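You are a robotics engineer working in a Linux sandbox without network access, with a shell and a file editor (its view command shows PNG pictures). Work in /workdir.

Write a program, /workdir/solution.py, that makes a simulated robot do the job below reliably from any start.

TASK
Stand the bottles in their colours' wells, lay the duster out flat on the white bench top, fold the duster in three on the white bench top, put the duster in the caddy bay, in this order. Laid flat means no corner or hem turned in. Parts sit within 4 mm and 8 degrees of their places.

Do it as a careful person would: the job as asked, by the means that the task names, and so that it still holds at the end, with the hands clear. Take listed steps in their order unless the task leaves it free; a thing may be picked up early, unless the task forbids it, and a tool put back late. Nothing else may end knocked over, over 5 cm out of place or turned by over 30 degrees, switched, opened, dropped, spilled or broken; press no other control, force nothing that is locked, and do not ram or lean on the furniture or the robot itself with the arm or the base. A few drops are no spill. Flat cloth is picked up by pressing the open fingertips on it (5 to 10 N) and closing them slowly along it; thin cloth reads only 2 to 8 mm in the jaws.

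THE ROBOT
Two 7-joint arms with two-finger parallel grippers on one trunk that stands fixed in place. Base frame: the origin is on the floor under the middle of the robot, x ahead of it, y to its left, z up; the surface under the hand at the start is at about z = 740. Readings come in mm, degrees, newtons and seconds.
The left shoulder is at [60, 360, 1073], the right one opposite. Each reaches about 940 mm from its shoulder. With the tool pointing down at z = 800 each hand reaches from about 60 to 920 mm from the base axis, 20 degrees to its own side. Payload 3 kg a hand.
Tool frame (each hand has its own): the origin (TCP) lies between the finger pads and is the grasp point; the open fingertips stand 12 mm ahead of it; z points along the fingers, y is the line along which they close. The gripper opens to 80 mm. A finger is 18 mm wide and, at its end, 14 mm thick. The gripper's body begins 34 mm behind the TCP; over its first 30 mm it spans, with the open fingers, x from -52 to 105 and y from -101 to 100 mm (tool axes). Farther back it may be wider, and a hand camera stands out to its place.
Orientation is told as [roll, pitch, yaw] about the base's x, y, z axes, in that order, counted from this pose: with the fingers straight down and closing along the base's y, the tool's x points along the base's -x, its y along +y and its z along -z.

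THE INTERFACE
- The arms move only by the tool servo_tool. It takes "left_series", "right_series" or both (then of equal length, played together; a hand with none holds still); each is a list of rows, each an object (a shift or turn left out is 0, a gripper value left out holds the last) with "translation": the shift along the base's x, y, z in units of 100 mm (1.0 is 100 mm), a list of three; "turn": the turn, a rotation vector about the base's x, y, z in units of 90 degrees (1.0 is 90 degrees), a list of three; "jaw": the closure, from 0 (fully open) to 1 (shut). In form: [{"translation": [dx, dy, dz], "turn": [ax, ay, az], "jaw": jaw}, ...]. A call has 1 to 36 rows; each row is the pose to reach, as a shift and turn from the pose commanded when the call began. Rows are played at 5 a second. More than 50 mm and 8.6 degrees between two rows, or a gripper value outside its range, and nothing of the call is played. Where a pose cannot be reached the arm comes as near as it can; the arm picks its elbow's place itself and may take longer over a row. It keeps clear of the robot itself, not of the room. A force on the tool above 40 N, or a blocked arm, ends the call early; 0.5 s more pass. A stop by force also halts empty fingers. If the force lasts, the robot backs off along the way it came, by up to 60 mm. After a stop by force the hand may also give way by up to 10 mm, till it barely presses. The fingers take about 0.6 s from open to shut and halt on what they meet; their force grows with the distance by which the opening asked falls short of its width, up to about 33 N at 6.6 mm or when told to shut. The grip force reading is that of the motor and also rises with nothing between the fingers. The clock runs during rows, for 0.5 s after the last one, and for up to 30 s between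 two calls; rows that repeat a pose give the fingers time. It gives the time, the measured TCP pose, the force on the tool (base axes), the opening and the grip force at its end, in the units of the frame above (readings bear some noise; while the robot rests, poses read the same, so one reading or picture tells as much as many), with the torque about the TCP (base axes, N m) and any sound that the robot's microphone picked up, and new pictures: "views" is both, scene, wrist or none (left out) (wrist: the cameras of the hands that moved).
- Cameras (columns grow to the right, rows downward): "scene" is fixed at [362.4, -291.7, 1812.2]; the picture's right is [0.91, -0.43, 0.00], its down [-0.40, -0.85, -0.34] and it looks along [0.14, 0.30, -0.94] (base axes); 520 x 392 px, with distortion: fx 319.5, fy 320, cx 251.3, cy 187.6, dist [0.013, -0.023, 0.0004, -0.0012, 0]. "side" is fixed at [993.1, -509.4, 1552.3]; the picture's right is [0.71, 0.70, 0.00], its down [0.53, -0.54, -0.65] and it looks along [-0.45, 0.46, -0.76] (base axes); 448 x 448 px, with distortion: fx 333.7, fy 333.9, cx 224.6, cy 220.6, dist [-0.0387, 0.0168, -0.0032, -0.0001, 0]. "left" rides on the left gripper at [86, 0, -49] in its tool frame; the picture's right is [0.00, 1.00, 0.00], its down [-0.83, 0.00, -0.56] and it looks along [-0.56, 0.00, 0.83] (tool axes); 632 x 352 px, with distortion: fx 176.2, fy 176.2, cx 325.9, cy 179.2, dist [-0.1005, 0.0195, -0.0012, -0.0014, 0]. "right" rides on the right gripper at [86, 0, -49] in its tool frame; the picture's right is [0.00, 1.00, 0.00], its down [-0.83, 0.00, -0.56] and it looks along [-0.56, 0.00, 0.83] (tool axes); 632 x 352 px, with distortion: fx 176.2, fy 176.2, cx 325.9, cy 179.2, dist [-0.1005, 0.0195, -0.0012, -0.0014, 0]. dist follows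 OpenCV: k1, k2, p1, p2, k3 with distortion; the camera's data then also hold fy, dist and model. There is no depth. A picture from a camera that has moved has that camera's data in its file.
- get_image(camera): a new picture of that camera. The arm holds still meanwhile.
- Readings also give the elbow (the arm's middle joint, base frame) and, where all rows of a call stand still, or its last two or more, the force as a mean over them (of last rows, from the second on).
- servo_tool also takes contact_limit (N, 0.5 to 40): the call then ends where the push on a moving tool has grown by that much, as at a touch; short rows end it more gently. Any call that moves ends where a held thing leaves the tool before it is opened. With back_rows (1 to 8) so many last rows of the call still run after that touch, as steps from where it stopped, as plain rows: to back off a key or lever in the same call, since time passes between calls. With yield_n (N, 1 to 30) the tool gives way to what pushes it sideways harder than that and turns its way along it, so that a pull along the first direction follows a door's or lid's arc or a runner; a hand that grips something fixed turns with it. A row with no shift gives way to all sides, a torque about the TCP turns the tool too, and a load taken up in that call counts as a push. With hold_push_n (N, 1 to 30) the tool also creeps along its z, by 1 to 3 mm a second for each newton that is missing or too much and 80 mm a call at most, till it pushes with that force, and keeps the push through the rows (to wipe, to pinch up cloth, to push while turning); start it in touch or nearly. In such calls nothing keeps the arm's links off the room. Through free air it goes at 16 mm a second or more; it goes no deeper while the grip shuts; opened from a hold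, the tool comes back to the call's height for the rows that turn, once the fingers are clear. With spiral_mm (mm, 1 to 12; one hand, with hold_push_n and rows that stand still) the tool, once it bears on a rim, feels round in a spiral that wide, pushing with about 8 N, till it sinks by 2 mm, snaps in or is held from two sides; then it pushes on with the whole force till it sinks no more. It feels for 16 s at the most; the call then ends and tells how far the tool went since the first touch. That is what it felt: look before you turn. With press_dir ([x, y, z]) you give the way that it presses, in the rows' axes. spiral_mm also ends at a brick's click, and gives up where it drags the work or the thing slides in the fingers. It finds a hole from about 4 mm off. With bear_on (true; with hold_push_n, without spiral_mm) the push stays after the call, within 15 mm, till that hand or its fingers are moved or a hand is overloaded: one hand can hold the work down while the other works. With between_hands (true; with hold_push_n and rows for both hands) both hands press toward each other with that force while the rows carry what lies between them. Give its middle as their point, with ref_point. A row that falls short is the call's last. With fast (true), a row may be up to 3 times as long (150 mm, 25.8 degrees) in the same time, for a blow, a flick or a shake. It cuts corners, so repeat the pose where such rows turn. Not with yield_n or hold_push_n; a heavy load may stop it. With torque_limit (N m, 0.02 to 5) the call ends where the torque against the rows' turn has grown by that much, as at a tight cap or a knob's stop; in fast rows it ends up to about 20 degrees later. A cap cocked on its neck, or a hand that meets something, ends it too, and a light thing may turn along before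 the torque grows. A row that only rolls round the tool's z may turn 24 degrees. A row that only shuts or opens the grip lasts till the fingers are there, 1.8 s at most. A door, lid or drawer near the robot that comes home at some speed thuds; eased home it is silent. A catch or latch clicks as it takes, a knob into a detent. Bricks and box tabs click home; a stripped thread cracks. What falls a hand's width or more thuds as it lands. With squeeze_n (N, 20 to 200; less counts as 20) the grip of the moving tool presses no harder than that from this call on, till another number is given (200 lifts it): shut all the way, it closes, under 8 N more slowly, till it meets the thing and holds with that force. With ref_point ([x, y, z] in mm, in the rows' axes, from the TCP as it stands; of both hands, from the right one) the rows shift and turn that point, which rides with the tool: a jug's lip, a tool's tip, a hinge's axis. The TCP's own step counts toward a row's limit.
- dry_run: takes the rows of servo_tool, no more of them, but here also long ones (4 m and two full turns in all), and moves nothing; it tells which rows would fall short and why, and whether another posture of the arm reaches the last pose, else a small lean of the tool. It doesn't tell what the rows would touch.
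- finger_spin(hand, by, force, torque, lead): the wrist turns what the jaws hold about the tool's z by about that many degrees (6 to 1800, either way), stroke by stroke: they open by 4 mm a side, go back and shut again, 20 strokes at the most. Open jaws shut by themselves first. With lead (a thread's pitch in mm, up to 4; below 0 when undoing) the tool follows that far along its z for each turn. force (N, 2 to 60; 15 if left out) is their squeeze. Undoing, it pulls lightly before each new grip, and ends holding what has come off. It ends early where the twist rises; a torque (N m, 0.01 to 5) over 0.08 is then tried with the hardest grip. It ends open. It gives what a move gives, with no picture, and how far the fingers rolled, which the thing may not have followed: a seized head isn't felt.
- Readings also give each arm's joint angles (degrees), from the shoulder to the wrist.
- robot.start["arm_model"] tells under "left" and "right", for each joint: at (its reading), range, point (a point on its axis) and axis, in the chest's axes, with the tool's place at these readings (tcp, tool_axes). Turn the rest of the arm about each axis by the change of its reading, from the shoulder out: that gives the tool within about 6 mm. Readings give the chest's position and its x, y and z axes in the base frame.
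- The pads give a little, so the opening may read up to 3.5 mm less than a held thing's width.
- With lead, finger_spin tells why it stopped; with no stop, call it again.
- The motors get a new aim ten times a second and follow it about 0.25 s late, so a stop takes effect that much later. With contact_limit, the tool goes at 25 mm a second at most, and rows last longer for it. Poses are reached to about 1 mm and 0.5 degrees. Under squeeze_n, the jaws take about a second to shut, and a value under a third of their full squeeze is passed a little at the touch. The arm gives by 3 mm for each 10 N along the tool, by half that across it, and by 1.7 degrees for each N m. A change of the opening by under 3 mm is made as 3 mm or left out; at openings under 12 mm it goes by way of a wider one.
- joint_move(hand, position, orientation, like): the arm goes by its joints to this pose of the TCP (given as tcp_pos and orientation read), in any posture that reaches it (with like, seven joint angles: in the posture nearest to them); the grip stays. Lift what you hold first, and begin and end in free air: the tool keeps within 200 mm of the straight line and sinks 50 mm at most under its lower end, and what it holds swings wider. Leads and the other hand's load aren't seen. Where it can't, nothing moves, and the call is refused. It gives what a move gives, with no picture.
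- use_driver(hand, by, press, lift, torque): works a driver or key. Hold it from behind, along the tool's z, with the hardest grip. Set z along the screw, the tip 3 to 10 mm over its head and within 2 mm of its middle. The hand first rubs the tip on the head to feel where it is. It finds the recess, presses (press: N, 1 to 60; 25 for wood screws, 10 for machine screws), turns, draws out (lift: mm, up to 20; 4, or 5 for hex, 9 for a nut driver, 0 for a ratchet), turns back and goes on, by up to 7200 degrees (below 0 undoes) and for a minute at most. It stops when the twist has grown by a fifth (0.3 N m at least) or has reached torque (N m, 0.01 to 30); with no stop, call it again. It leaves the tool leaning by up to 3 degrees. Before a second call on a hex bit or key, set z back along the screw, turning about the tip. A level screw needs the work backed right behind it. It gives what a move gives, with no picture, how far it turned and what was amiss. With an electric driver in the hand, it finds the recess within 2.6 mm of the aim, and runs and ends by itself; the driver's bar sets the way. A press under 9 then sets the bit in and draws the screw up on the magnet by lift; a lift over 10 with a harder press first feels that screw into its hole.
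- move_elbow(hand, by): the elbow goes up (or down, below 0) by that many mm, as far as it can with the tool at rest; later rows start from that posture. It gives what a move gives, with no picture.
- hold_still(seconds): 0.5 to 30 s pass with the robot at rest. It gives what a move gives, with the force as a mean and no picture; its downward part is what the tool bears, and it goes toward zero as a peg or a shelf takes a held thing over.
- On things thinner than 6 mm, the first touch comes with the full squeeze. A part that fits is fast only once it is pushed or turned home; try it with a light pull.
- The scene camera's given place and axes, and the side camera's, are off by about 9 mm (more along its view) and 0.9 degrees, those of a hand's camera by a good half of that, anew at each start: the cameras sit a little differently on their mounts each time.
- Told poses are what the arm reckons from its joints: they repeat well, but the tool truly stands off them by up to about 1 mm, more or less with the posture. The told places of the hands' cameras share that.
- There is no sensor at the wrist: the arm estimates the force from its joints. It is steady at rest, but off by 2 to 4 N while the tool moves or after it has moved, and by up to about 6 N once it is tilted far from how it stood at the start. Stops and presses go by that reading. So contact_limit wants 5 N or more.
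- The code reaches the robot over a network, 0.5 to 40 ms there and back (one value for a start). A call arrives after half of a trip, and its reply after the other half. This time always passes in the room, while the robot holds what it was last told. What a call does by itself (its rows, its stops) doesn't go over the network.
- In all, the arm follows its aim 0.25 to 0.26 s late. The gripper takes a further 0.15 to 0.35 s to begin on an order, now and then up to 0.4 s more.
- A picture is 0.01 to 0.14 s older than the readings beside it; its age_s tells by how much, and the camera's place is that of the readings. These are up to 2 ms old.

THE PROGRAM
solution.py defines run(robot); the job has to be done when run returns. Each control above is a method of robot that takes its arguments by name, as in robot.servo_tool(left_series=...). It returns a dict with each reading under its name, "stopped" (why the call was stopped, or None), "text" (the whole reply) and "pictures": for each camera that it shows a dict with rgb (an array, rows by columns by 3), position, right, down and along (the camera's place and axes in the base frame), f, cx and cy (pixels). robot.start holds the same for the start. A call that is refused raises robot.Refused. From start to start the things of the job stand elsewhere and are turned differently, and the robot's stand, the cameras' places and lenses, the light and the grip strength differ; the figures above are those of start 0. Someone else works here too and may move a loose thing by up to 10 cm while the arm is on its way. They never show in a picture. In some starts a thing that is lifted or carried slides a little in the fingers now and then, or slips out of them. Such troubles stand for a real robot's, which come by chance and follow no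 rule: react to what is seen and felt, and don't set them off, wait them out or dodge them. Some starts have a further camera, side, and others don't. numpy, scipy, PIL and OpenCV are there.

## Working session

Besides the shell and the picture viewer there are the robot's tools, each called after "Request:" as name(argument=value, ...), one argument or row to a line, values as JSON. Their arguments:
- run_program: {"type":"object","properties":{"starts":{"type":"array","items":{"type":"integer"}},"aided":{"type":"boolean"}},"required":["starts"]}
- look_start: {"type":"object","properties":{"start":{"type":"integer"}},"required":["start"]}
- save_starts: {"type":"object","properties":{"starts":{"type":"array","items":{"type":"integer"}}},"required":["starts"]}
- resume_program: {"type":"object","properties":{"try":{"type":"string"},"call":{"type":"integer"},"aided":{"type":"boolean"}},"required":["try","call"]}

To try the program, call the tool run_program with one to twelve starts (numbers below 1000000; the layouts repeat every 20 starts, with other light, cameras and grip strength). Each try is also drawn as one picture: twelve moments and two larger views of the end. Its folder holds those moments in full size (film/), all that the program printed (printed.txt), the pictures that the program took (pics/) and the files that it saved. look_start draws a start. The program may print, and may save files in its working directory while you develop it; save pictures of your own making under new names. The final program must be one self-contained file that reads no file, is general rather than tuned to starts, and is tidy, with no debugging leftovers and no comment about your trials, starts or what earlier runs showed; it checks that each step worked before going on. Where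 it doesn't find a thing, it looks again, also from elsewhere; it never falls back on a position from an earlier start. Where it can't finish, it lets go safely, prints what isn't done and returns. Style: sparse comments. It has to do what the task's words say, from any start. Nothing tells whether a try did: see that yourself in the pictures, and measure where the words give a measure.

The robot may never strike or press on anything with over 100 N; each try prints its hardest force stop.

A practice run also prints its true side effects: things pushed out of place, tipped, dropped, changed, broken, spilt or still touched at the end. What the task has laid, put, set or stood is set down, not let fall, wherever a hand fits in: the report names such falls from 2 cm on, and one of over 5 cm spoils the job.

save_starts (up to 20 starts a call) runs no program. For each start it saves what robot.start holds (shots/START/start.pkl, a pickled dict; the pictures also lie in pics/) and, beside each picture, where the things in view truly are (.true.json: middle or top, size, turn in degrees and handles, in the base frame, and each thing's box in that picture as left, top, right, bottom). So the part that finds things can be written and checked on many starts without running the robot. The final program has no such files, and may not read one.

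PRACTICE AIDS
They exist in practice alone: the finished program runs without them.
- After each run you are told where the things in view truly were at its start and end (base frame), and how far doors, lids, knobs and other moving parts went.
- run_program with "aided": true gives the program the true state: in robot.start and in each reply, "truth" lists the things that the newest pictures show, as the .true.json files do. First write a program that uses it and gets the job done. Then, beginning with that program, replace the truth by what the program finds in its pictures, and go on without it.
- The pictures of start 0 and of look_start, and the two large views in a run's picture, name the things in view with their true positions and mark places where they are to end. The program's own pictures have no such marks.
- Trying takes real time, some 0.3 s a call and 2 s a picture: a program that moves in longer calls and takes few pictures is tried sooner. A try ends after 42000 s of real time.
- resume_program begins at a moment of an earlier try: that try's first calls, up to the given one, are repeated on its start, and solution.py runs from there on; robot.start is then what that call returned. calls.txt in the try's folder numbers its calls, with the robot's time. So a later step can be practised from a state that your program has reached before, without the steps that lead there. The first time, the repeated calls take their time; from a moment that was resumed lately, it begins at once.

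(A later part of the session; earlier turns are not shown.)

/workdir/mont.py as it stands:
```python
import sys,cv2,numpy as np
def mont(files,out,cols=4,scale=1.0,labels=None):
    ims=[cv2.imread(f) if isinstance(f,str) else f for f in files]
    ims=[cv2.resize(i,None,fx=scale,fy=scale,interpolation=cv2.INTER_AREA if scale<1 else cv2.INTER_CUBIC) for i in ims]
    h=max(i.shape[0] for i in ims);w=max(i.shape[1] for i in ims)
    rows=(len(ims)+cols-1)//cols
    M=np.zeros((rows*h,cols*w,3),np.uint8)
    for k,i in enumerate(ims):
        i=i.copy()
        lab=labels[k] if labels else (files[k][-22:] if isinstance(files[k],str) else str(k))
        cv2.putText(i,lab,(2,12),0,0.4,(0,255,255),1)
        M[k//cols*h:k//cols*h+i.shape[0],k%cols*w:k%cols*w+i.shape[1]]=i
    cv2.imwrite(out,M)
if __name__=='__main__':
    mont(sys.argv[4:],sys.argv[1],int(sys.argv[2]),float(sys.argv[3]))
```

View /workdir/v/a.png

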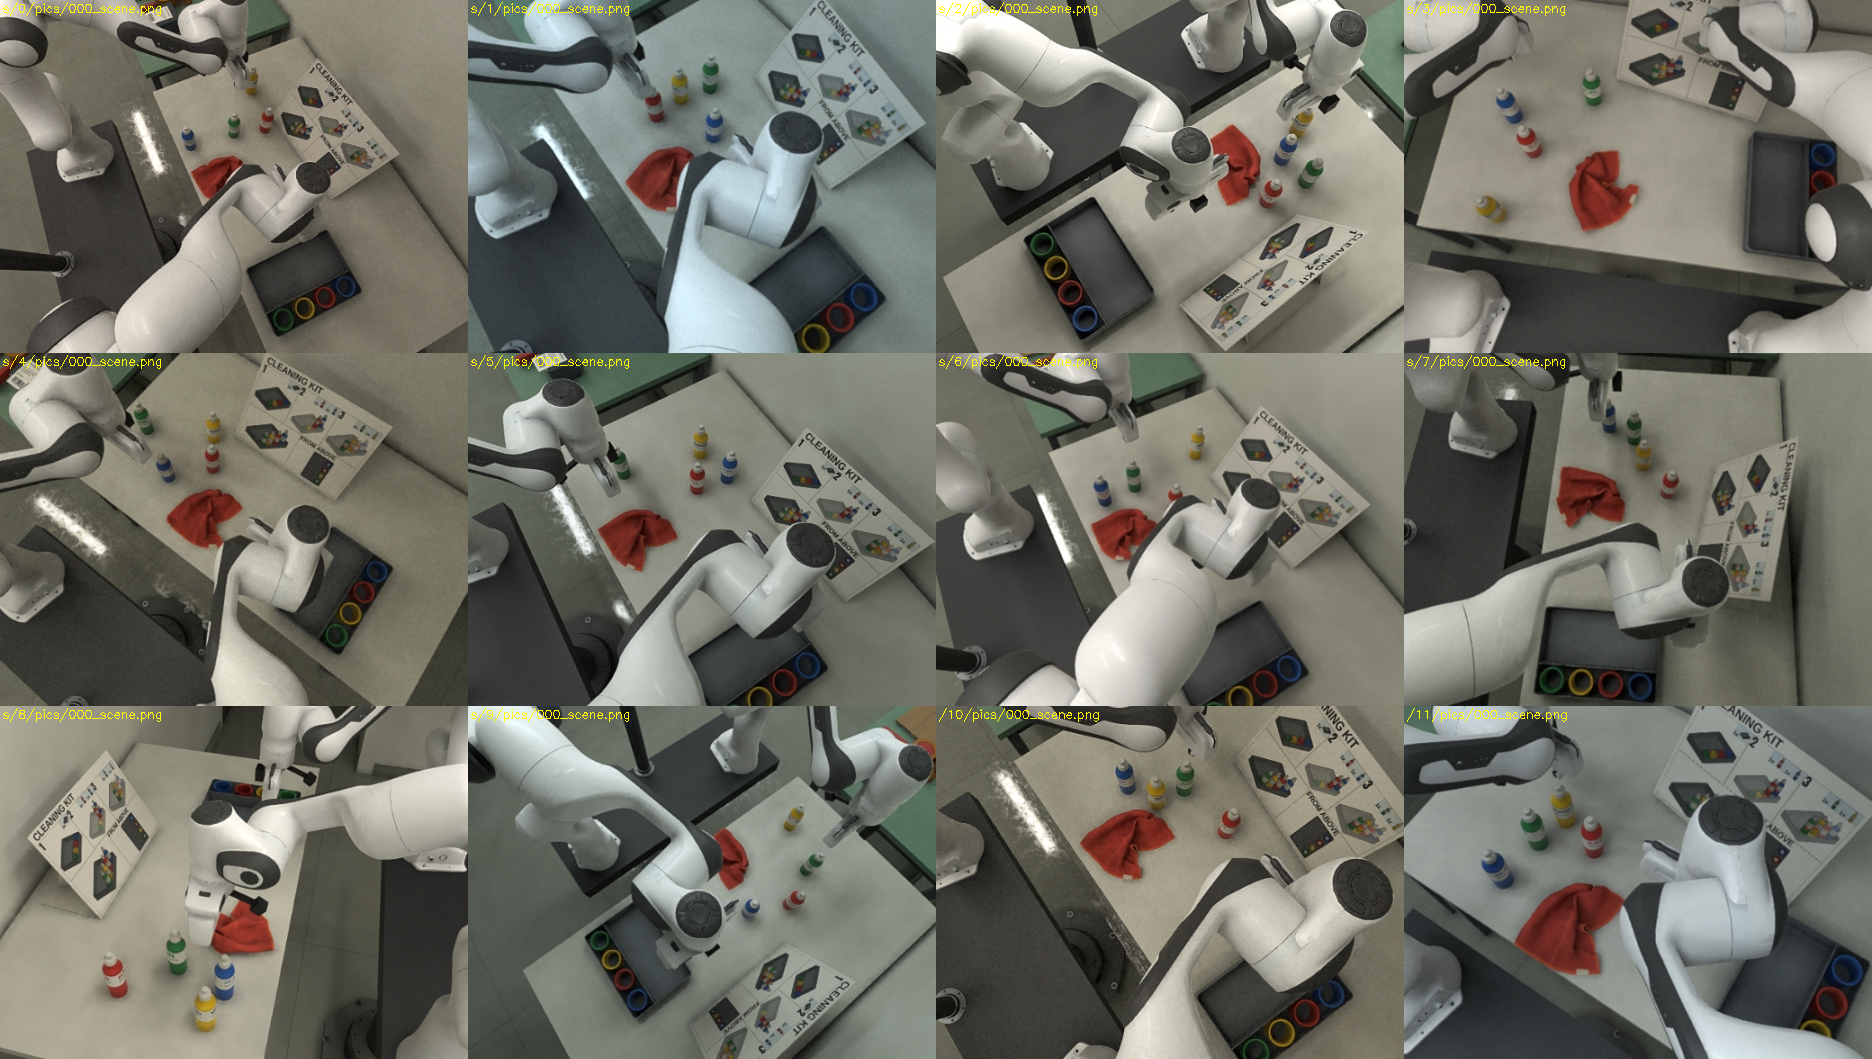

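View /workdir/v/b.png

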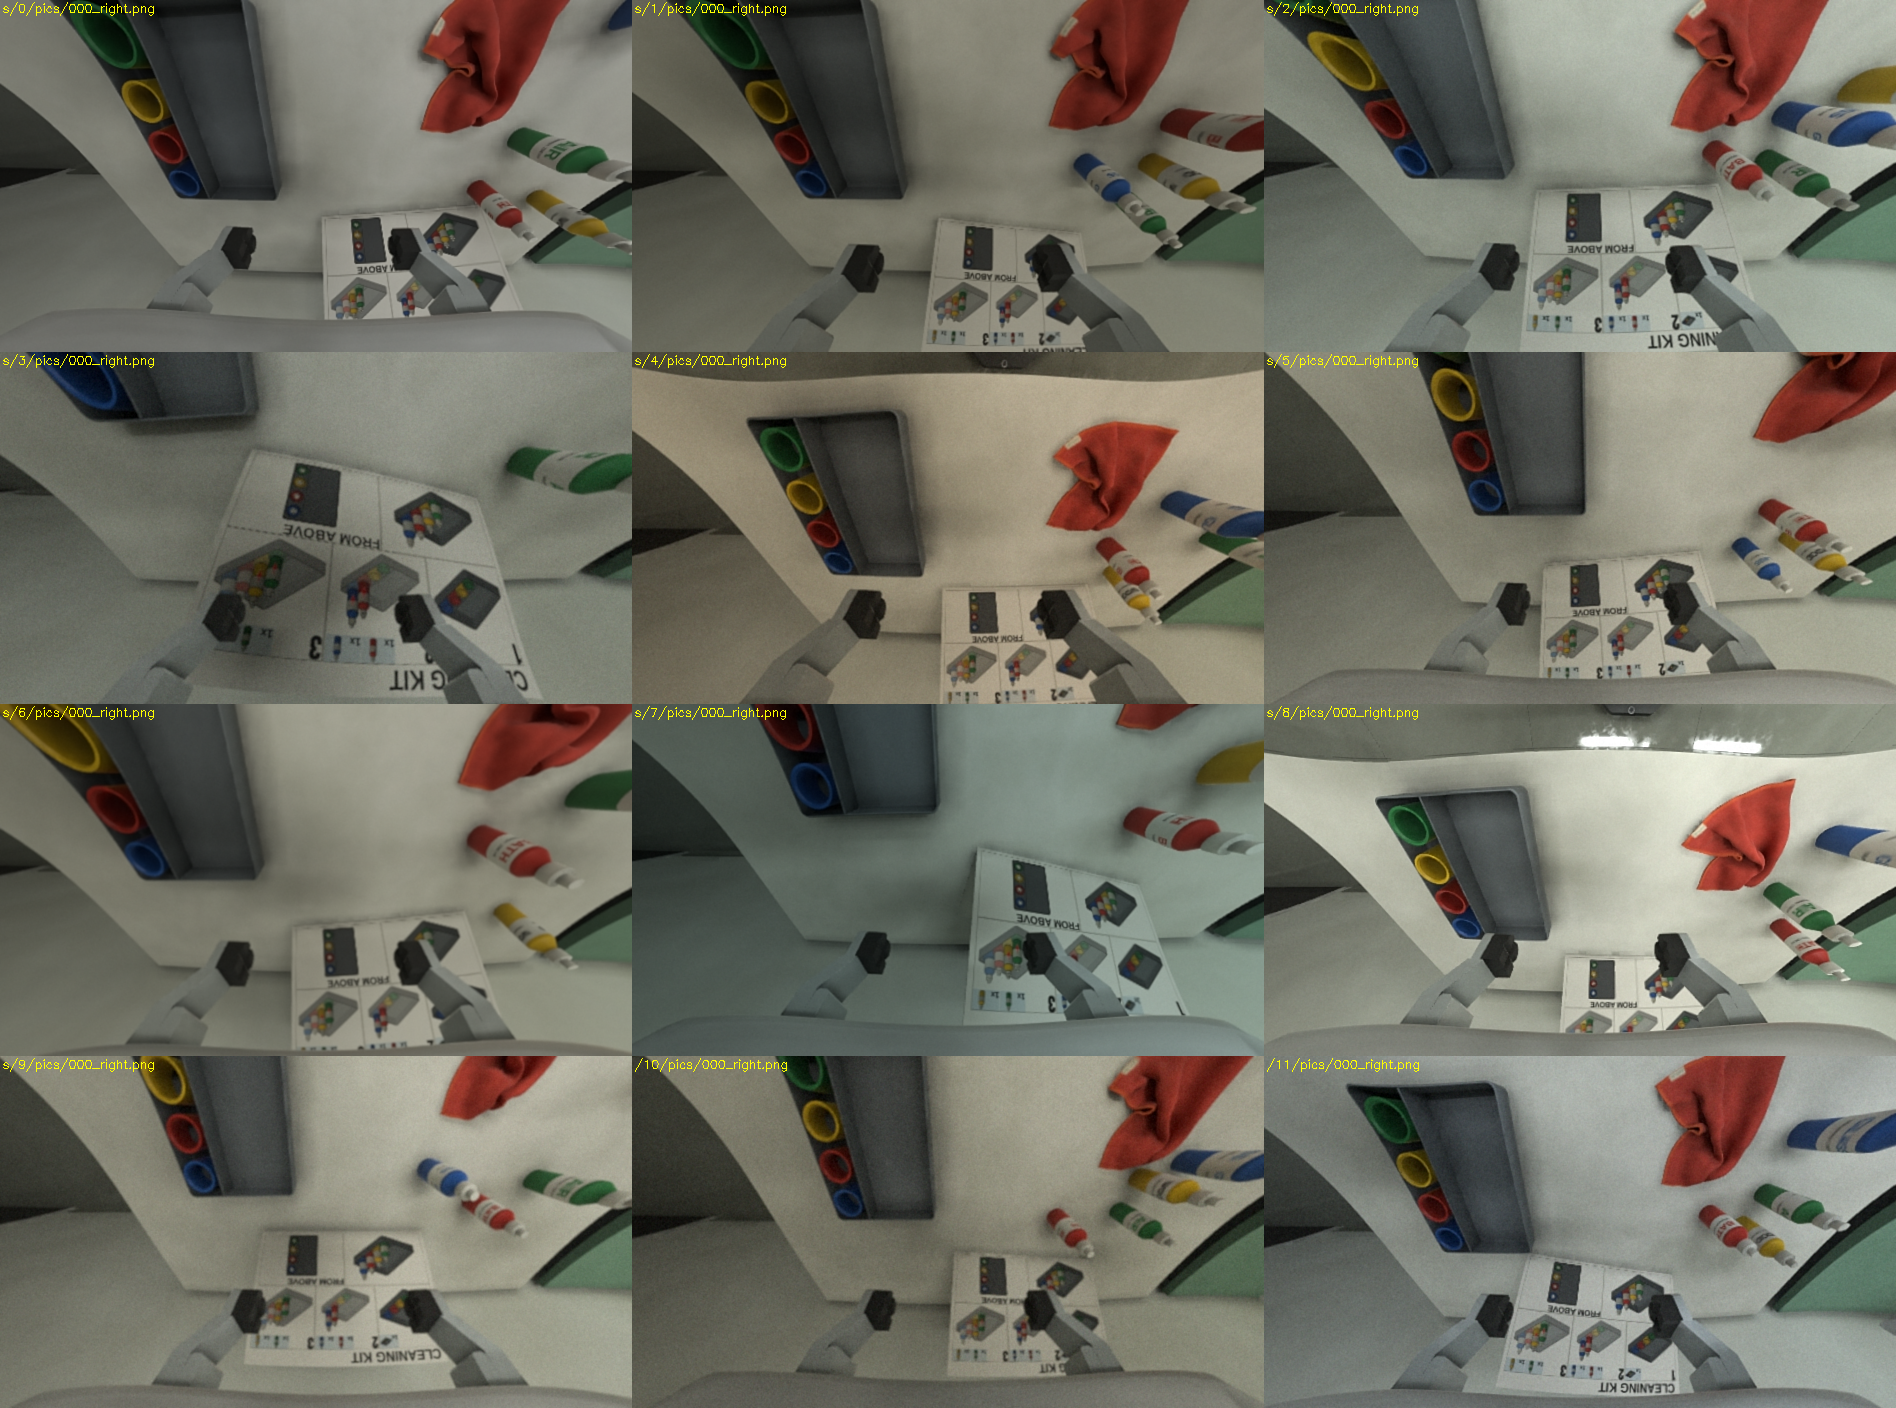

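```bash
cd /workdir; python3 -c "
import pickle,json,glob,numpy as np
np.set_printoptions(precision=3,suppress=True)
for s in range(20):
    d=pickle.load(open(f'shots/{s}/start.pkl','rb'))
    p=d['pictures']['right'];q=d['pictures']['left']
    print(s,p['position']-d['right_tcp_pos'],p['along'],q['position']-d['left_tcp_pos'],p['cx'],p['cy'],p['dist'], d['pictures']['side']['position'])
import cv2
from mont import mont
ims=[]
for s in (3,11,10,8):
    j=json.load(open(f'shots/{s}/pics/000_scene.true.json'))
    im=cv2.imread(f'shots/{s}/pics/000_scene.png')
    for t in j['things']:
        if t['name']=='duster':
            b=t['box'];c=((b[0]+b[2])//2,(b[1]+b[3])//2)
            ims.append(im[max(0,c[1]-110):c[1]+70,max(0,c[0]-90):c[0]+90])
mont(ims,'v/a.png',2,3.5)
"
```

```text
0 [-86.1  -0.6  49.4] [ 0.563  0.003 -0.826] [-85.8   0.2  50. ] 325.9 179.2 [-0.101  0.019 -0.001 -0.001  0.   ] [ 993.1 -509.4 1552.3]
1 [-86.5  -0.3  49.7] [ 0.563  0.    -0.827] [-85.9   0.2  49.9] 325.9 179.2 [-0.101  0.019 -0.001 -0.001  0.   ] [ 895.5 -292.7 1606.6]
2 [-86.5  -0.7  49.5] [ 0.564  0.002 -0.826] [-85.9   0.2  49.6] 325.9 179.2 [-0.101  0.019 -0.001 -0.001  0.   ] [ 111.8 -964.6 1684.8]
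3 [-86.3  -0.1  49.6] [ 0.561  0.    -0.828] [-85.6   0.   49.6] 325.9 179.2 [-0.101  0.019 -0.001 -0.001  0.   ] [  14.1  710.3 1475.3]
4 [-86.8  -0.2  49.5] [ 0.562  0.001 -0.827] [-85.9   0.5  49.8] 325.9 179.2 [-0.101  0.019 -0.001 -0.001  0.   ] [ 980.3 1224.5 2034. ]
5 [-86.6  -0.1  49.2] [ 0.563 -0.001 -0.827] [-85.6   0.2  49.7] 325.9 179.2 [-0.101  0.019 -0.001 -0.001  0.   ] [ 118.1  716.3 1851.1]
6 [-86.5  -0.3  49.4] [ 0.564  0.002 -0.826] [-85.5   0.6  49.7] 325.9 179.2 [-0.101  0.019 -0.001 -0.001  0.   ] [ 394.9 1241.5 2017.1]
7 [-86.5  -0.1  49.5] [ 0.562 -0.    -0.827] [-86.2   0.5  49.5] 325.9 179.2 [-0.101  0.019 -0.001 -0.001  0.   ] [ 437.   787.8 1506.9]
8 [-86.4  -0.4  49.4] [ 0.563 -0.001 -0.827] [-85.7   0.2  49.4] 325.9 179.2 [-0.101  0.019 -0.001 -0.001  0.   ] [ 976.7 -524.5 1632.5]
9 [-86.6  -0.6  49.3] [ 0.562  0.    -0.827] [-85.7   0.4  49.4] 325.9 179.2 [-0.101  0.019 -0.001 -0.001  0.   ] [ 293.9 -929.3 1211.1]
10 [-86.4  -0.3  49.3] [ 0.56  -0.001 -0.828] [-85.8   0.4  49.3] 325.9 179.2 [-0.101  0.019 -0.001 -0.001  0.   ] [ 302.3 -820.5 1395.5]
11 [-86.6  -0.3  49.4] [ 0.562 -0.    -0.827] [-85.8   0.7  49.5] 325.9 179.2 [-0.101  0.019 -0.001 -0.001  0.   ] [-146.8  977.7 1613.2]
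12 [-86.5  -0.1  49.5] [ 0.563 -0.001 -0.826] [-85.9   0.4  49.5] 325.9 179.2 [-0.101  0.019 -0.001 -0.001  0.   ] [  17.9 -732.8 1439.3]
13 [-86.2  -0.3  49.2] [ 0.562 -0.002 -0.827] [-85.8   0.2  49.8] 325.9 179.2 [-0.101  0.019 -0.001 -0.001  0.   ] [ 191.8 -823.  1267. ]
14 [-86.3  -0.1  49.5] [ 0.563  0.    -0.827] [-85.4   0.5  49.7] 325.9 179.2 [-0.101  0.019 -0.001 -0.001  0.   ] [ 443.6 1234.5 1791.4]
15 [-86.4  -0.3  49.5] [ 0.563 -0.    -0.827] [-86.    0.5  49.4] 325.9 179.2 [-0.101  0.019 -0.001 -0.001  0.   ] [ 248.   806.7 1386.4]
16 [-86.4  -0.1  49.2] [ 0.563 -0.    -0.827] [-86.4   0.4  49.1] 325.9 179.2 [-0.101  0.019 -0.001 -0.001  0.   ] [ 223.5 -723.7 1478.7]
17 [-86.5  -0.1  49.6] [ 0.562 -0.001 -0.827] [-85.6   0.4  49.5] 325.9 179.2 [-0.101  0.019 -0.001 -0.001  0.   ] [ -29.2  706.  1381.8]
18 [-86.    0.3  49.4] [ 0.562 -0.    -0.827] [-85.6   0.6  49.8] 325.9 179.2 [-0.101  0.019 -0.001 -0.001  0.   ] [ 190.4  730.  1462.4]
19 [-86.3  -0.2  49.7] [ 0.563 -0.002 -0.827] [-86.2   0.1  49.4] 325.9 179.2 [-0.101  0.019 -0.001 -0.001  0.   ] [ -156.7 -1256.6  1865.3]
```

View /workdir/v/a.png

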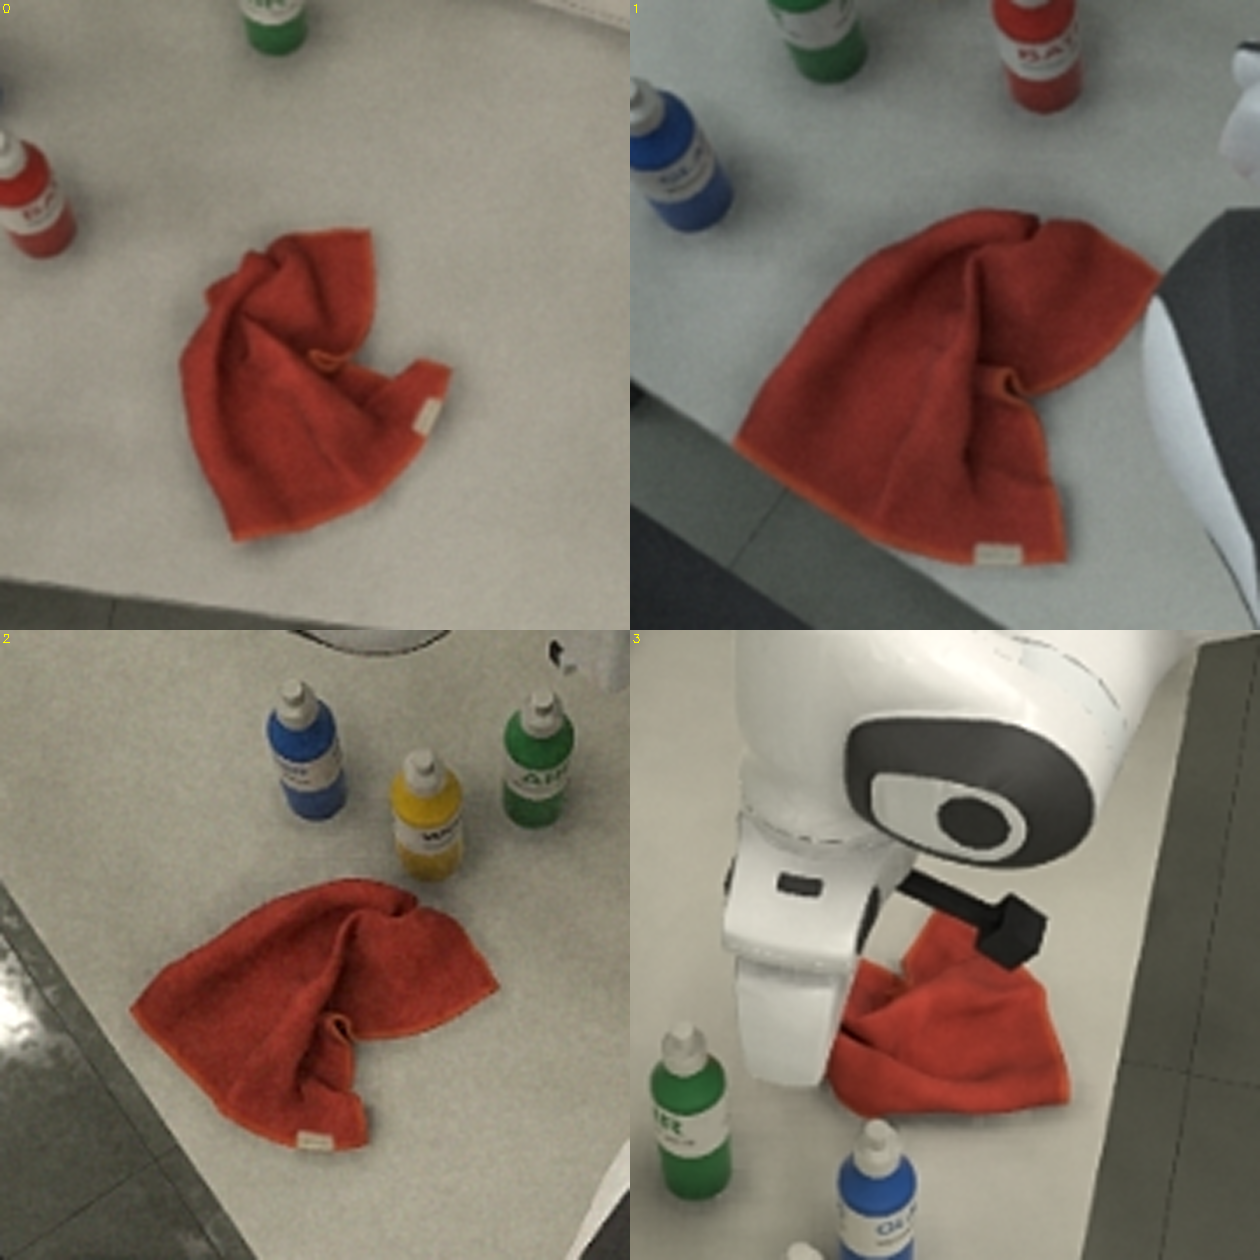

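```bash
cd /workdir; mkdir -p src; cat > src/base0.py <<'E'
import numpy as np, cv2, pickle, time
from scipy.spatial.transform import Rotation as Rot
np.set_printoptions(precision=1, suppress=True, linewidth=170)
DOWN = np.diag([-1.0, 1.0, -1.0])
def orient(yaw=0.0, pitch=0.0, roll=0.0):
    return Rot.from_euler('xyz', [roll, pitch, yaw], degrees=True).as_matrix() @ DOWN
class Rig:
    def __init__(s, robot):
        s.robot = robot; s.last = robot.start; s.cmd = {}
        for h in ('left', 'right'): s.sync(h)
    def pos(s, h): return np.array(s.last[h + '_tcp_pos'], float)
    def rot(s, h):
        r, p, y = s.last[h + '_orientation']; return orient(y, p, r)
    def sync(s, h): s.cmd[h] = (s.pos(h), s.rot(h))
    def move(s, goals, step=40., turn=7., jaw=None, **kw):
        n = 1
        G = {}
        for h, (p, R) in goals.items():
            p0, R0 = s.cmd[h]
            p = p0 if p is None else np.array(p, float); R = R0 if R is None else R
            rv = Rot.from_matrix(R @ R0.T).as_rotvec(degrees=True)
            n = max(n, int(np.ceil(np.linalg.norm(p - p0) / step)), int(np.ceil(np.linalg.norm(rv) / turn)))
            G[h] = (p0, R0, p - p0, rv)
        k = 0
        while k < n:
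            m = min(36, n - k); args = {}
            for h, (p0, R0, d, rv) in G.items():
                args[h + '_series'] = [dict(translation=(d * i / n / 100).tolist(), turn=(rv * i / n / 90).tolist(), **({} if jaw is None else {'jaw': jaw})) for i in range(1, m + 1)]
            s.last = s.robot.servo_tool(**args, **kw)
            k += m
            for h, (p0, R0, d, rv) in G.items():
                s.cmd[h] = (p0 + d * k / n, Rot.from_rotvec(rv * k / n, degrees=True).as_matrix() @ R0)
            if s.last['stopped']:
                print('stopped', s.last['stopped'])
                for h in G: s.sync(h)
                break
        return s.last
E
cat src/base0.py > solution.py; cat >> solution.py <<'E'
def run(robot):
    g = Rig(robot)
    print(robot.start.get('truth'))
    print([a for a in dir(robot) if not a.startswith('_')])
    t=time.time()
    r = g.move({'right': ([720, 0, 1000], orient(0, -25))}, views='wrist'); print(r['text'], r.keys(), time.time()-t)
    r = g.move({'right': ([640, -400, 950], orient(0, 30))}, views='wrist')
    r = g.move({'right': ([575, -477, 850], orient(0, 0))}, views='wrist')
    r = g.move({'right': ([560, 40, 940], orient(0, 34))}, views='wrist')
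    r = g.move({'right': ([580, -190, 1000], orient(0, 0))}, jaw=1, views='wrist')
    r = g.move({'left': ([700, 369, 900], orient(0, -20))}, views='both')
    r = g.move({'left': ([700, 369, 960], orient(0, 0))})
    r = g.move({'left': ([765, 369, 920], orient(0, 0))}, views='wrist')
    print(r['text'])
    r=robot.get_image(camera='side'); print(r.keys(), r['text'])
    r=robot.dry_run(right_series=[dict(translation=[0,3,-1]),dict(translation=[2,6,-1])]); print(r)
    print(time.time()-t)
E
```

```text
(no output)
```

Request:
run_program(
  starts=[0],
  aided=true,
)

```text
start 0: the program ran to its end; ended at 16 s after 10 calls; force stops 0; side effects: none; picture: runs/002_start0/film.png
truly, at the start (base frame, mm): glass cleaner bottle middle [425.0, 234.0, 818.0], turned 104.0 degrees; bath cleaner bottle middle [735.0, 175.0, 818.0], turned -12.0 degrees; wood polish bottle middle [765.0, 369.0, 818.0], turned 138.0 degrees; air freshener bottle middle [607.0, 210.0, 818.0], turned 55.0 degrees; duster middle [498.0, 61.0, 756.0], its own corners [[530.0, 73.0, 742.0], [598.0, -12.0, 742.0], [473.0, -46.0, 751.0], [394.0, 107.0, 746.0]], 44% lying open; white bench top top [745.0, -100.0, 740.0], turned -90.0 degrees; caddy bay top [575.0, -363.0, 744.0], turned -90.0 degrees; caddy middle [575.0, -400.0, 767.0], turned -90.0 degrees; caddy leaflet middle [902.0, 17.0, 873.0], turned -85.0 degrees
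truly, at the end (base frame, mm): glass cleaner bottle middle [425.0, 234.0, 818.0], turned 104.0 degrees; bath cleaner bottle middle [735.0, 175.0, 818.0], turned -12.0 degrees; wood polish bottle middle [765.0, 369.0, 818.0], turned 138.0 degrees; air freshener bottle middle [607.0, 210.0, 818.0], turned 55.0 degrees; duster middle [498.0, 61.0, 756.0], its own corners [[530.0, 73.0, 742.0], [598.0, -12.0, 742.0], [473.0, -46.0, 751.0], [394.0, 107.0, 746.0]], 44% lying open; white bench top top [745.0, -100.0, 740.0], turned -90.0 degrees; caddy bay top [575.0, -363.0, 744.0], turned -90.0 degrees; caddy middle [575.0, -400.0, 767.0], turned -90.0 degrees; caddy leaflet middle [902.0, 17.0, 873.0], turned -85.0 degrees
orce: [0.4, 0.4, 0.1]
left_wrist_torque: [-0.06, 0.09, 0.06]
left_gripper_width: 80.0
left_finger_force: 0.0
left_joint angles: [-1.3, 36.2, 0.6, 88.6, -0.4, 55.0, -0.8]
left_elbow: [313.0, 365.0, 1279.1]
right_tcp_pos: [580.8, -189.3, 1000.2]
right_orientation: [-0.1, 0.3, 0.2]
right_contact_force: [-1.4, 2.9, 1.1]
right_wrist_torque: [0.05, 0.15, -0.02]
right_gripper_width: 0.0
right_finger_force: 23.2
right_joint angles: [9.5, 4.9, 8.7, 123.5, -0.9, 52.0, 18.6]
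right_elbow: [164.1, -330.0, 1381.3]
left joints allow a turn about the tool's z of: [230.0, -130.0]
chest position: [-0.2, -0.2, 1073.0]
chest axes: [[1.0, 0.0, 0.0001], [0.0, 1.0, 0.0], [-0.0001, 0.0, 1.0]]
dict_keys(['stopped', 'text', 'taken', 'truth', 'pictures']) taken
{'stopped': None, 'text': 'right hand would fall short: row 2 (row 2: the arm is stretched; short by 255.0 mm and 0.0 degrees; no clear posture reaches the last pose from here)', 'right hand would fall short': 'row 2 (row 2: the arm is stretched; short by 255.0 mm and 0.0 degrees; no clear posture reaches the last pose from here)', 'truth': [{'name': 'glass cleaner bottle', 'centre': [425.0, 234.0, 818.0], 'size': [47.0, 47.0, 156.0], 'yaw': 104.0, 'tilt': 0, 'foot_top_z': [740.0, 896.0]}, {'name': 'bath cleaner bottle', 'centre': [735.0, 175.0, 818.0], 'size': [47.0, 47.0, 156.0], 'yaw': -12.0, 'tilt': 0, 'foot_top_z': [740.0, 896.0]}, {'name': 'wood polish bottle', 'centre': [765.0, 369.0, 818.0], 'size': [47.0, 47.0, 156.0], 'yaw': 138.0, 'tilt': 0, 'foot_top_z': [740.0, 896.0]}, {'name': 'air freshener bottle', 'centre': [607.0, 210.0, 818.0], 'size': [47.0, 47.0, 156.0], 'yaw': 55.0, 'tilt': 0, 'foot_top_z': [740.0, 896.0]}, {'name': 'duster', 'centre': [498.0, 61.0, 756.0], 'corners': [[598.0, -12.0, 742.0], [557.0, 117.0, 744.0], [383.0, 126.0, 749.0], [421.0, -22.0, 744.0]], 'top_z': 790.0, 'own_corners': [[530.0, 73.0, 742.0], [598.0, -12.0, 742.0], [473.0, -46.0, 751.0], [394.0, 107.0, 746.0]], 'lies_open': 0.44}, {'name': 'white bench top', 'top': [745.0, -100.0, 740.0], 'size': [1280.0, 730.0], 'yaw': -90.0}, {'name': 'caddy bay', 'top': [575.0, -363.0, 744.0], 'size': [140.0, 310.0], 'yaw': -90.0}, {'name': 'caddy', 'centre': [575.0, -400.0, 767.0], 'size': [225.0, 320.0, 54.0], 'yaw': -90.0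, 'tilt': 0, 'foot_top_z': [740.0, 794.0]}, {'name': 'caddy leaflet', 'centre': [902.0, 17.0, 873.0], 'size': [420.0, 193.0, 265.0], 'yaw': -85.0, 'tilt': 0, 'foot_top_z': [740.0, 1005.0]}], 'pictures': {}}
15.171369552612305
```

```bash
cd /workdir; ls runs/002_start0 runs/002_start0/*/; cat runs/002_start0/calls.txt | cut -c1-200; sed -n 2,30p runs/002_start0/printed.txt | cut -c1-700; python3 mont.py v/a.png 2 1.5 runs/002_start0/pics/00[1-9]_{right,left}.png
```

```text
runs/002_start0:
calls.txt
film
film.png
pics
printed.txt
solution.py

runs/002_start0/film/:
00_0s.png
01_0s.png
02_5s.png
03_5s.png
04_5s.png
05_12s.png
06_12s.png
07_14s.png
08_14s.png
09_14s.png
10_16s.png
11_16s.png

runs/002_start0/pics/:
000_left.json
000_left.png
000_right.json
000_right.png
000_scene.json
000_scene.png
000_side.json
000_side.png
001_right.json
001_right.png
002_right.json
002_right.png
004_right.json
004_right.png
005_right.json
005_right.png
006_right.json
006_right.png
008_left.json
008_left.png
008_scene.json
008_scene.png
010_left.json
010_left.png
011_side.json
011_side.png
1 1.7 s servo_tool
2 5.2 s servo_tool
3 6.8 s servo_tool
4 10.2 s servo_tool
5 11.9 s servo_tool
6 13.5 s servo_tool
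7 14.8 s servo_tool
8 16.4 s servo_tool
9 16.5 s get_image
10 16.5 s dry_run
['Refused', 'start']
time: 1.7
left_tcp_pos: [623.9, 277.5, 1036.7]
left_orientation: [0.0, 0.1, 0.1]
left_contact_force: [0.4, -0.2, -0.3]
left_wrist_torque: [0.18, 0.11, -0.02]
left_gripper_width: 80.0
left_finger_force: 0.0
left_joint angles: [4.8, 5.7, 3.6, 116.5, -0.4, 57.8, 8.7]
left_elbow: [172.8, 345.1, 1379.1]
right_tcp_pos: [720.1, -0.5, 1000.0]
right_orientation: [-0.1, -24.8, -0.1]
right_contact_force: [1.0, 4.9, 0.6]
right_wrist_torque: [-0.22, 0.34, -0.37]
right_gripper_width: 80.0
right_finger_force: 0.0
right_joint angles: [27.9, 30.3, 2.5, 93.0, -22.7, 37.1, 45.9]
right_elbow: [262.0, -249.0, 1303.9]
right joints allow a turn about the tool's z of: [110.0, -270.0]
chest position: [-0.2, -0.4, 1073.0]
chest axes: [[1.0, 0.0, 0.0001], [0.0, 1.0, 0.0002], [-0.0001, -0.0002, 1.0]] dict_keys(['stopped', 'text', 'time', 'left_tcp_pos', 'left_orientation', 'left_contact_force', 'left_wrist_torque', 'left_gripper_width', 'left_finger_force', 'left_joint angles', 'left_elbow', 'right_tcp_pos', 'right_orientation', 'right_contact_force', 'right_wrist_torque', 'right_gripper_width', 'right_finger_force', 'right_joint angles', 'right_elbow', "right joints allow a turn about the tool's z of", 'chest position', 'chest axes', 'truth', 'pictures']) 1.6147353649139404
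time: 16.4
left_tcp_pos: [764.4, 369.4, 921.2]
left_orientation: [-0.1, -0.2, -0.2]
left_contact_force: [0.4, 0.4, 0.1]
left_wrist_torque: [-0.06, 0.09, 0.06]
left_gripper_width: 80.0
left_finger_force: 0.0
left_joint angles: [-1.3, 36.2, 0.6, 88.6, -0.4, 55.0, -0.8]
```

View /workdir/v/a.png

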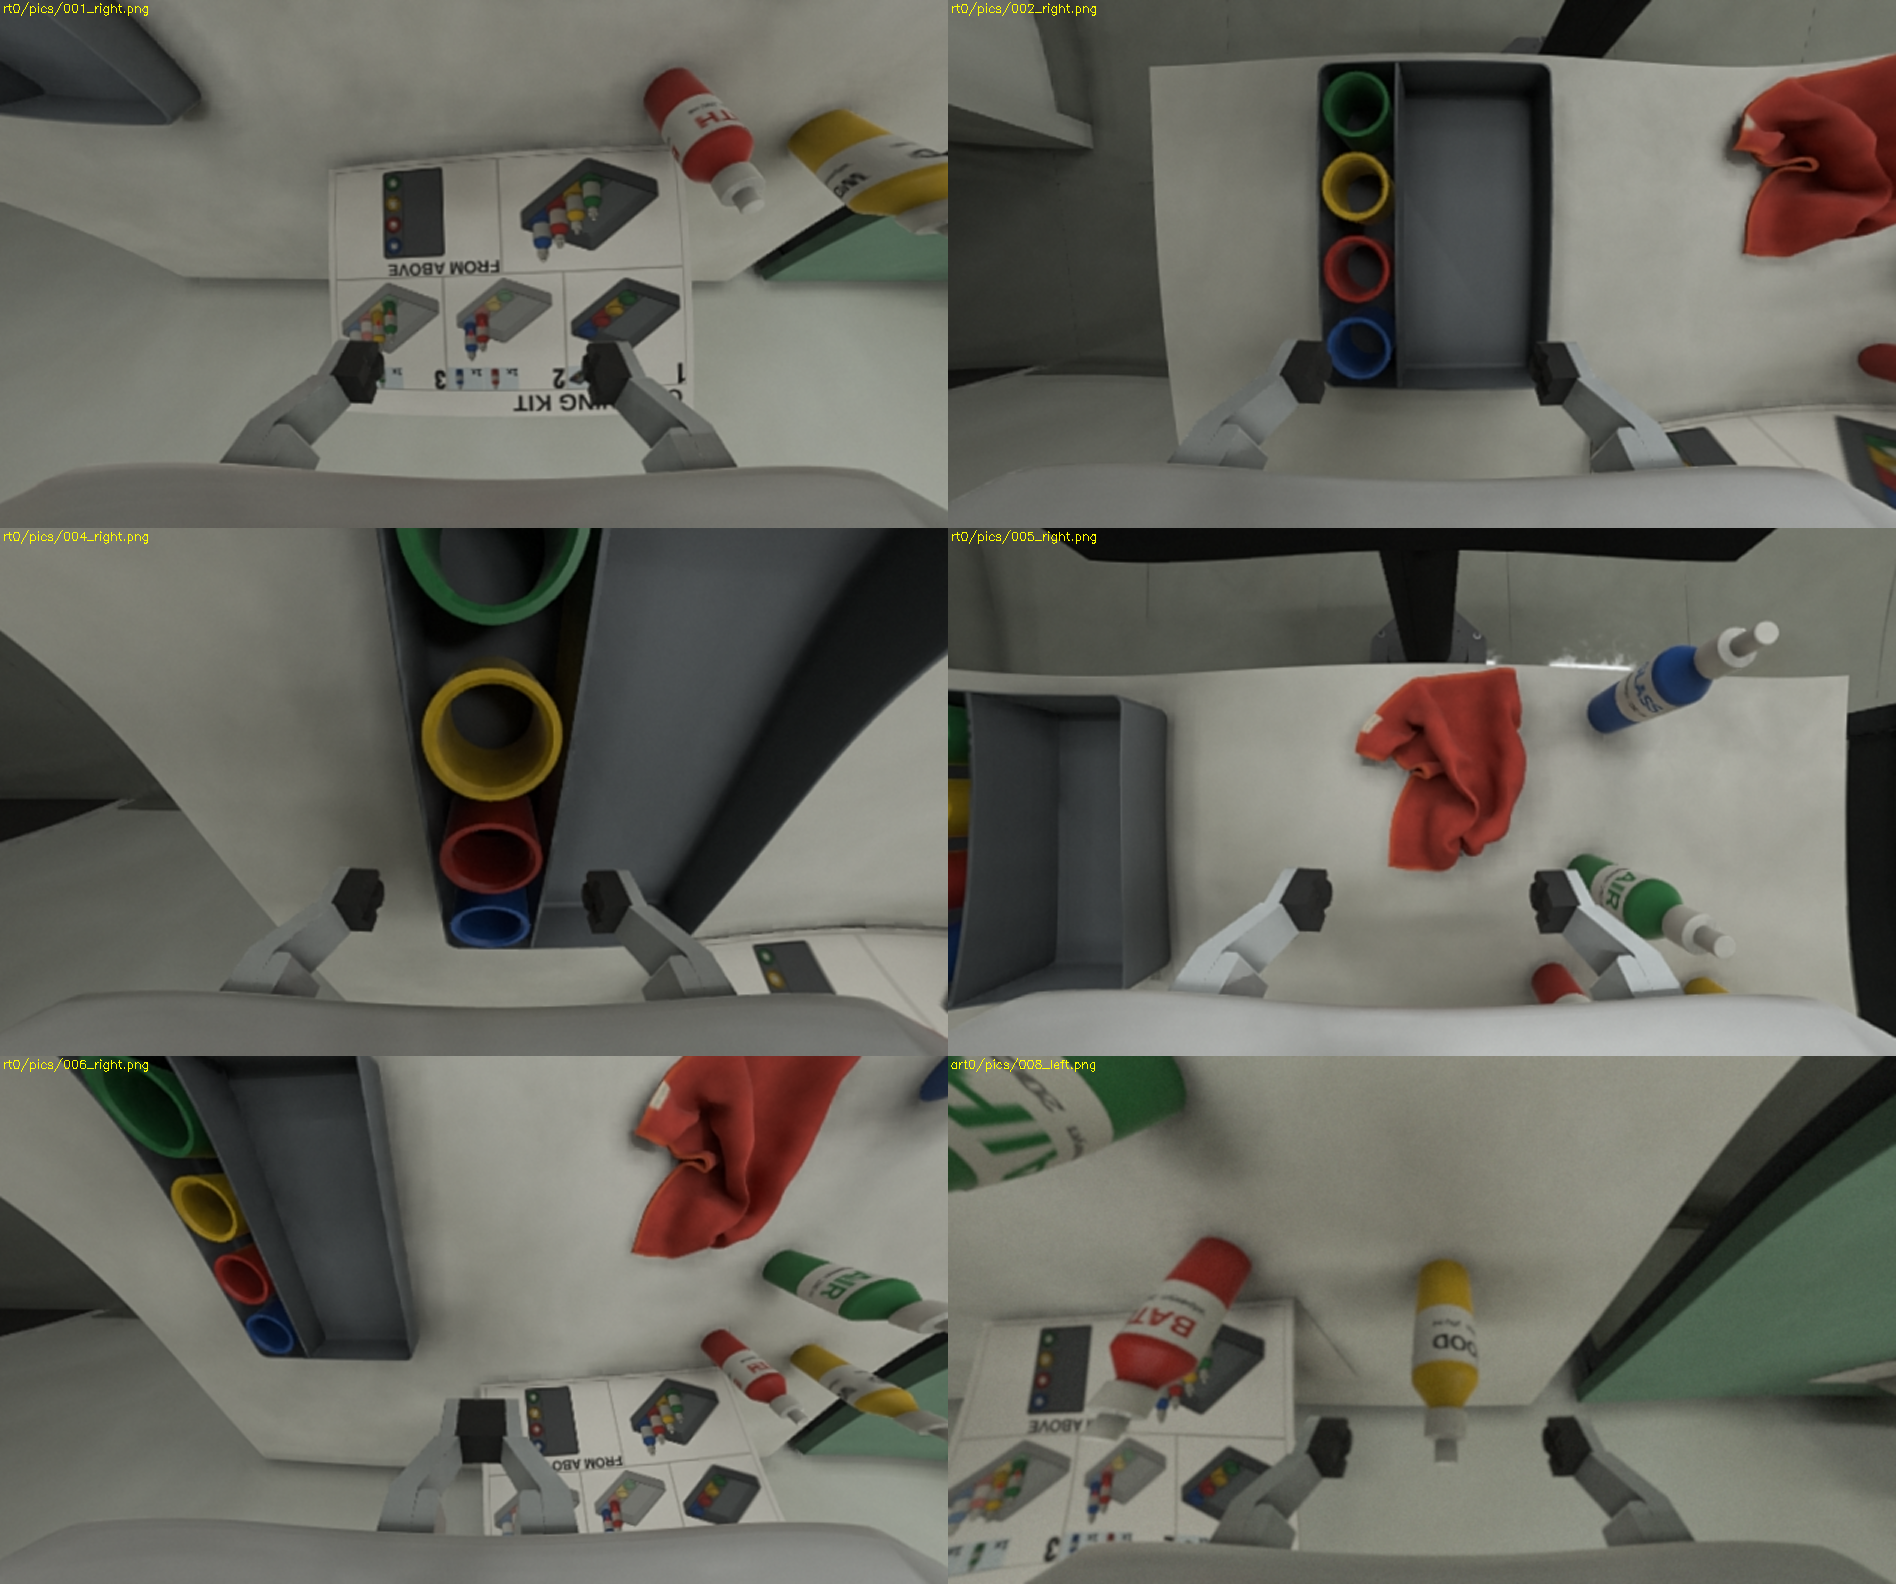

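```bash
cd /workdir; cat > geo0.py <<'E'
import json,cv2,numpy as np
from scipy.optimize import least_squares
from scipy.spatial.transform import Rotation as Rot
from mont import mont
np.set_printoptions(precision=2,suppress=True,linewidth=160)
def load(b):
    j=json.load(open(b+'.json'));j['bgr']=cv2.imread(b+'.png');return j
def proj(j,P,m=np.zeros(6)):
    A=np.array([j['right'],j['down'],j['along']]); c=(P-np.array(j['position']))@A.T
    c=Rot.from_rotvec(m[3:],degrees=True).inv().apply(c-m[:3])
    x=c[:,0]/c[:,2];y=c[:,1]/c[:,2];r=x*x+y*y;k1,k2,p1,p2,_=j['dist'];s=1+k1*r+k2*r*r
    return np.c_[j['f']*(x*s+2*p1*x*y+p2*(r+2*x*x))+j['cx'],j['fy']*(y*s+p1*(r+2*y*y)+2*p2*x*y)+j['cy']]
def circ(x,y,z,r,n=60):
    a=np.linspace(0,2*np.pi,n);return np.c_[x+r*np.cos(a),y+r*np.sin(a),np.full(n,z)]
def draw(j,polys,box,S=5,m=np.zeros(6)):
    im=cv2.resize(j['bgr'][box[1]:box[3],box[0]:box[2]],None,fx=S,fy=S,interpolation=cv2.INTER_CUBIC)
    im=np.clip(im*1.5,0,255).astype(np.uint8)
    for P in polys:
        u=(proj(j,P,m)-box[:2]+.5)*S-.5
        cv2.polylines(im,[np.round(u*16).astype(np.int32)],False,(255,255,0),1,cv2.LINE_AA,4)
    return im
if __name__=='__main__':
    D='runs/002_start0/pics/'
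    W=[circ(575+dx,-473,790,r) for dx in(-114,-38,38,114) for r in(26,30)]
    B=lambda x,y:[circ(x,y,740+z,r) for z,r in((0,23),(105,23),(120,13),(140,13),(140,6),(156,6))]
    ims=[draw(load(D+'002_right'),W,np.array([190,30,360,270]),4),draw(load(D+'004_right'),W,np.array([240,30,410,290]),4),draw(load(D+'008_left'),B(765,369)+B(735,175),np.array([250,110,400,290]),5),draw(load(D+'010_left'),B(765,369),np.array([250,30,400,260]),4)]
    mont(ims,'v/a.png',4,0.7)
E
python3 geo0.py
```

```text
(no output)
```

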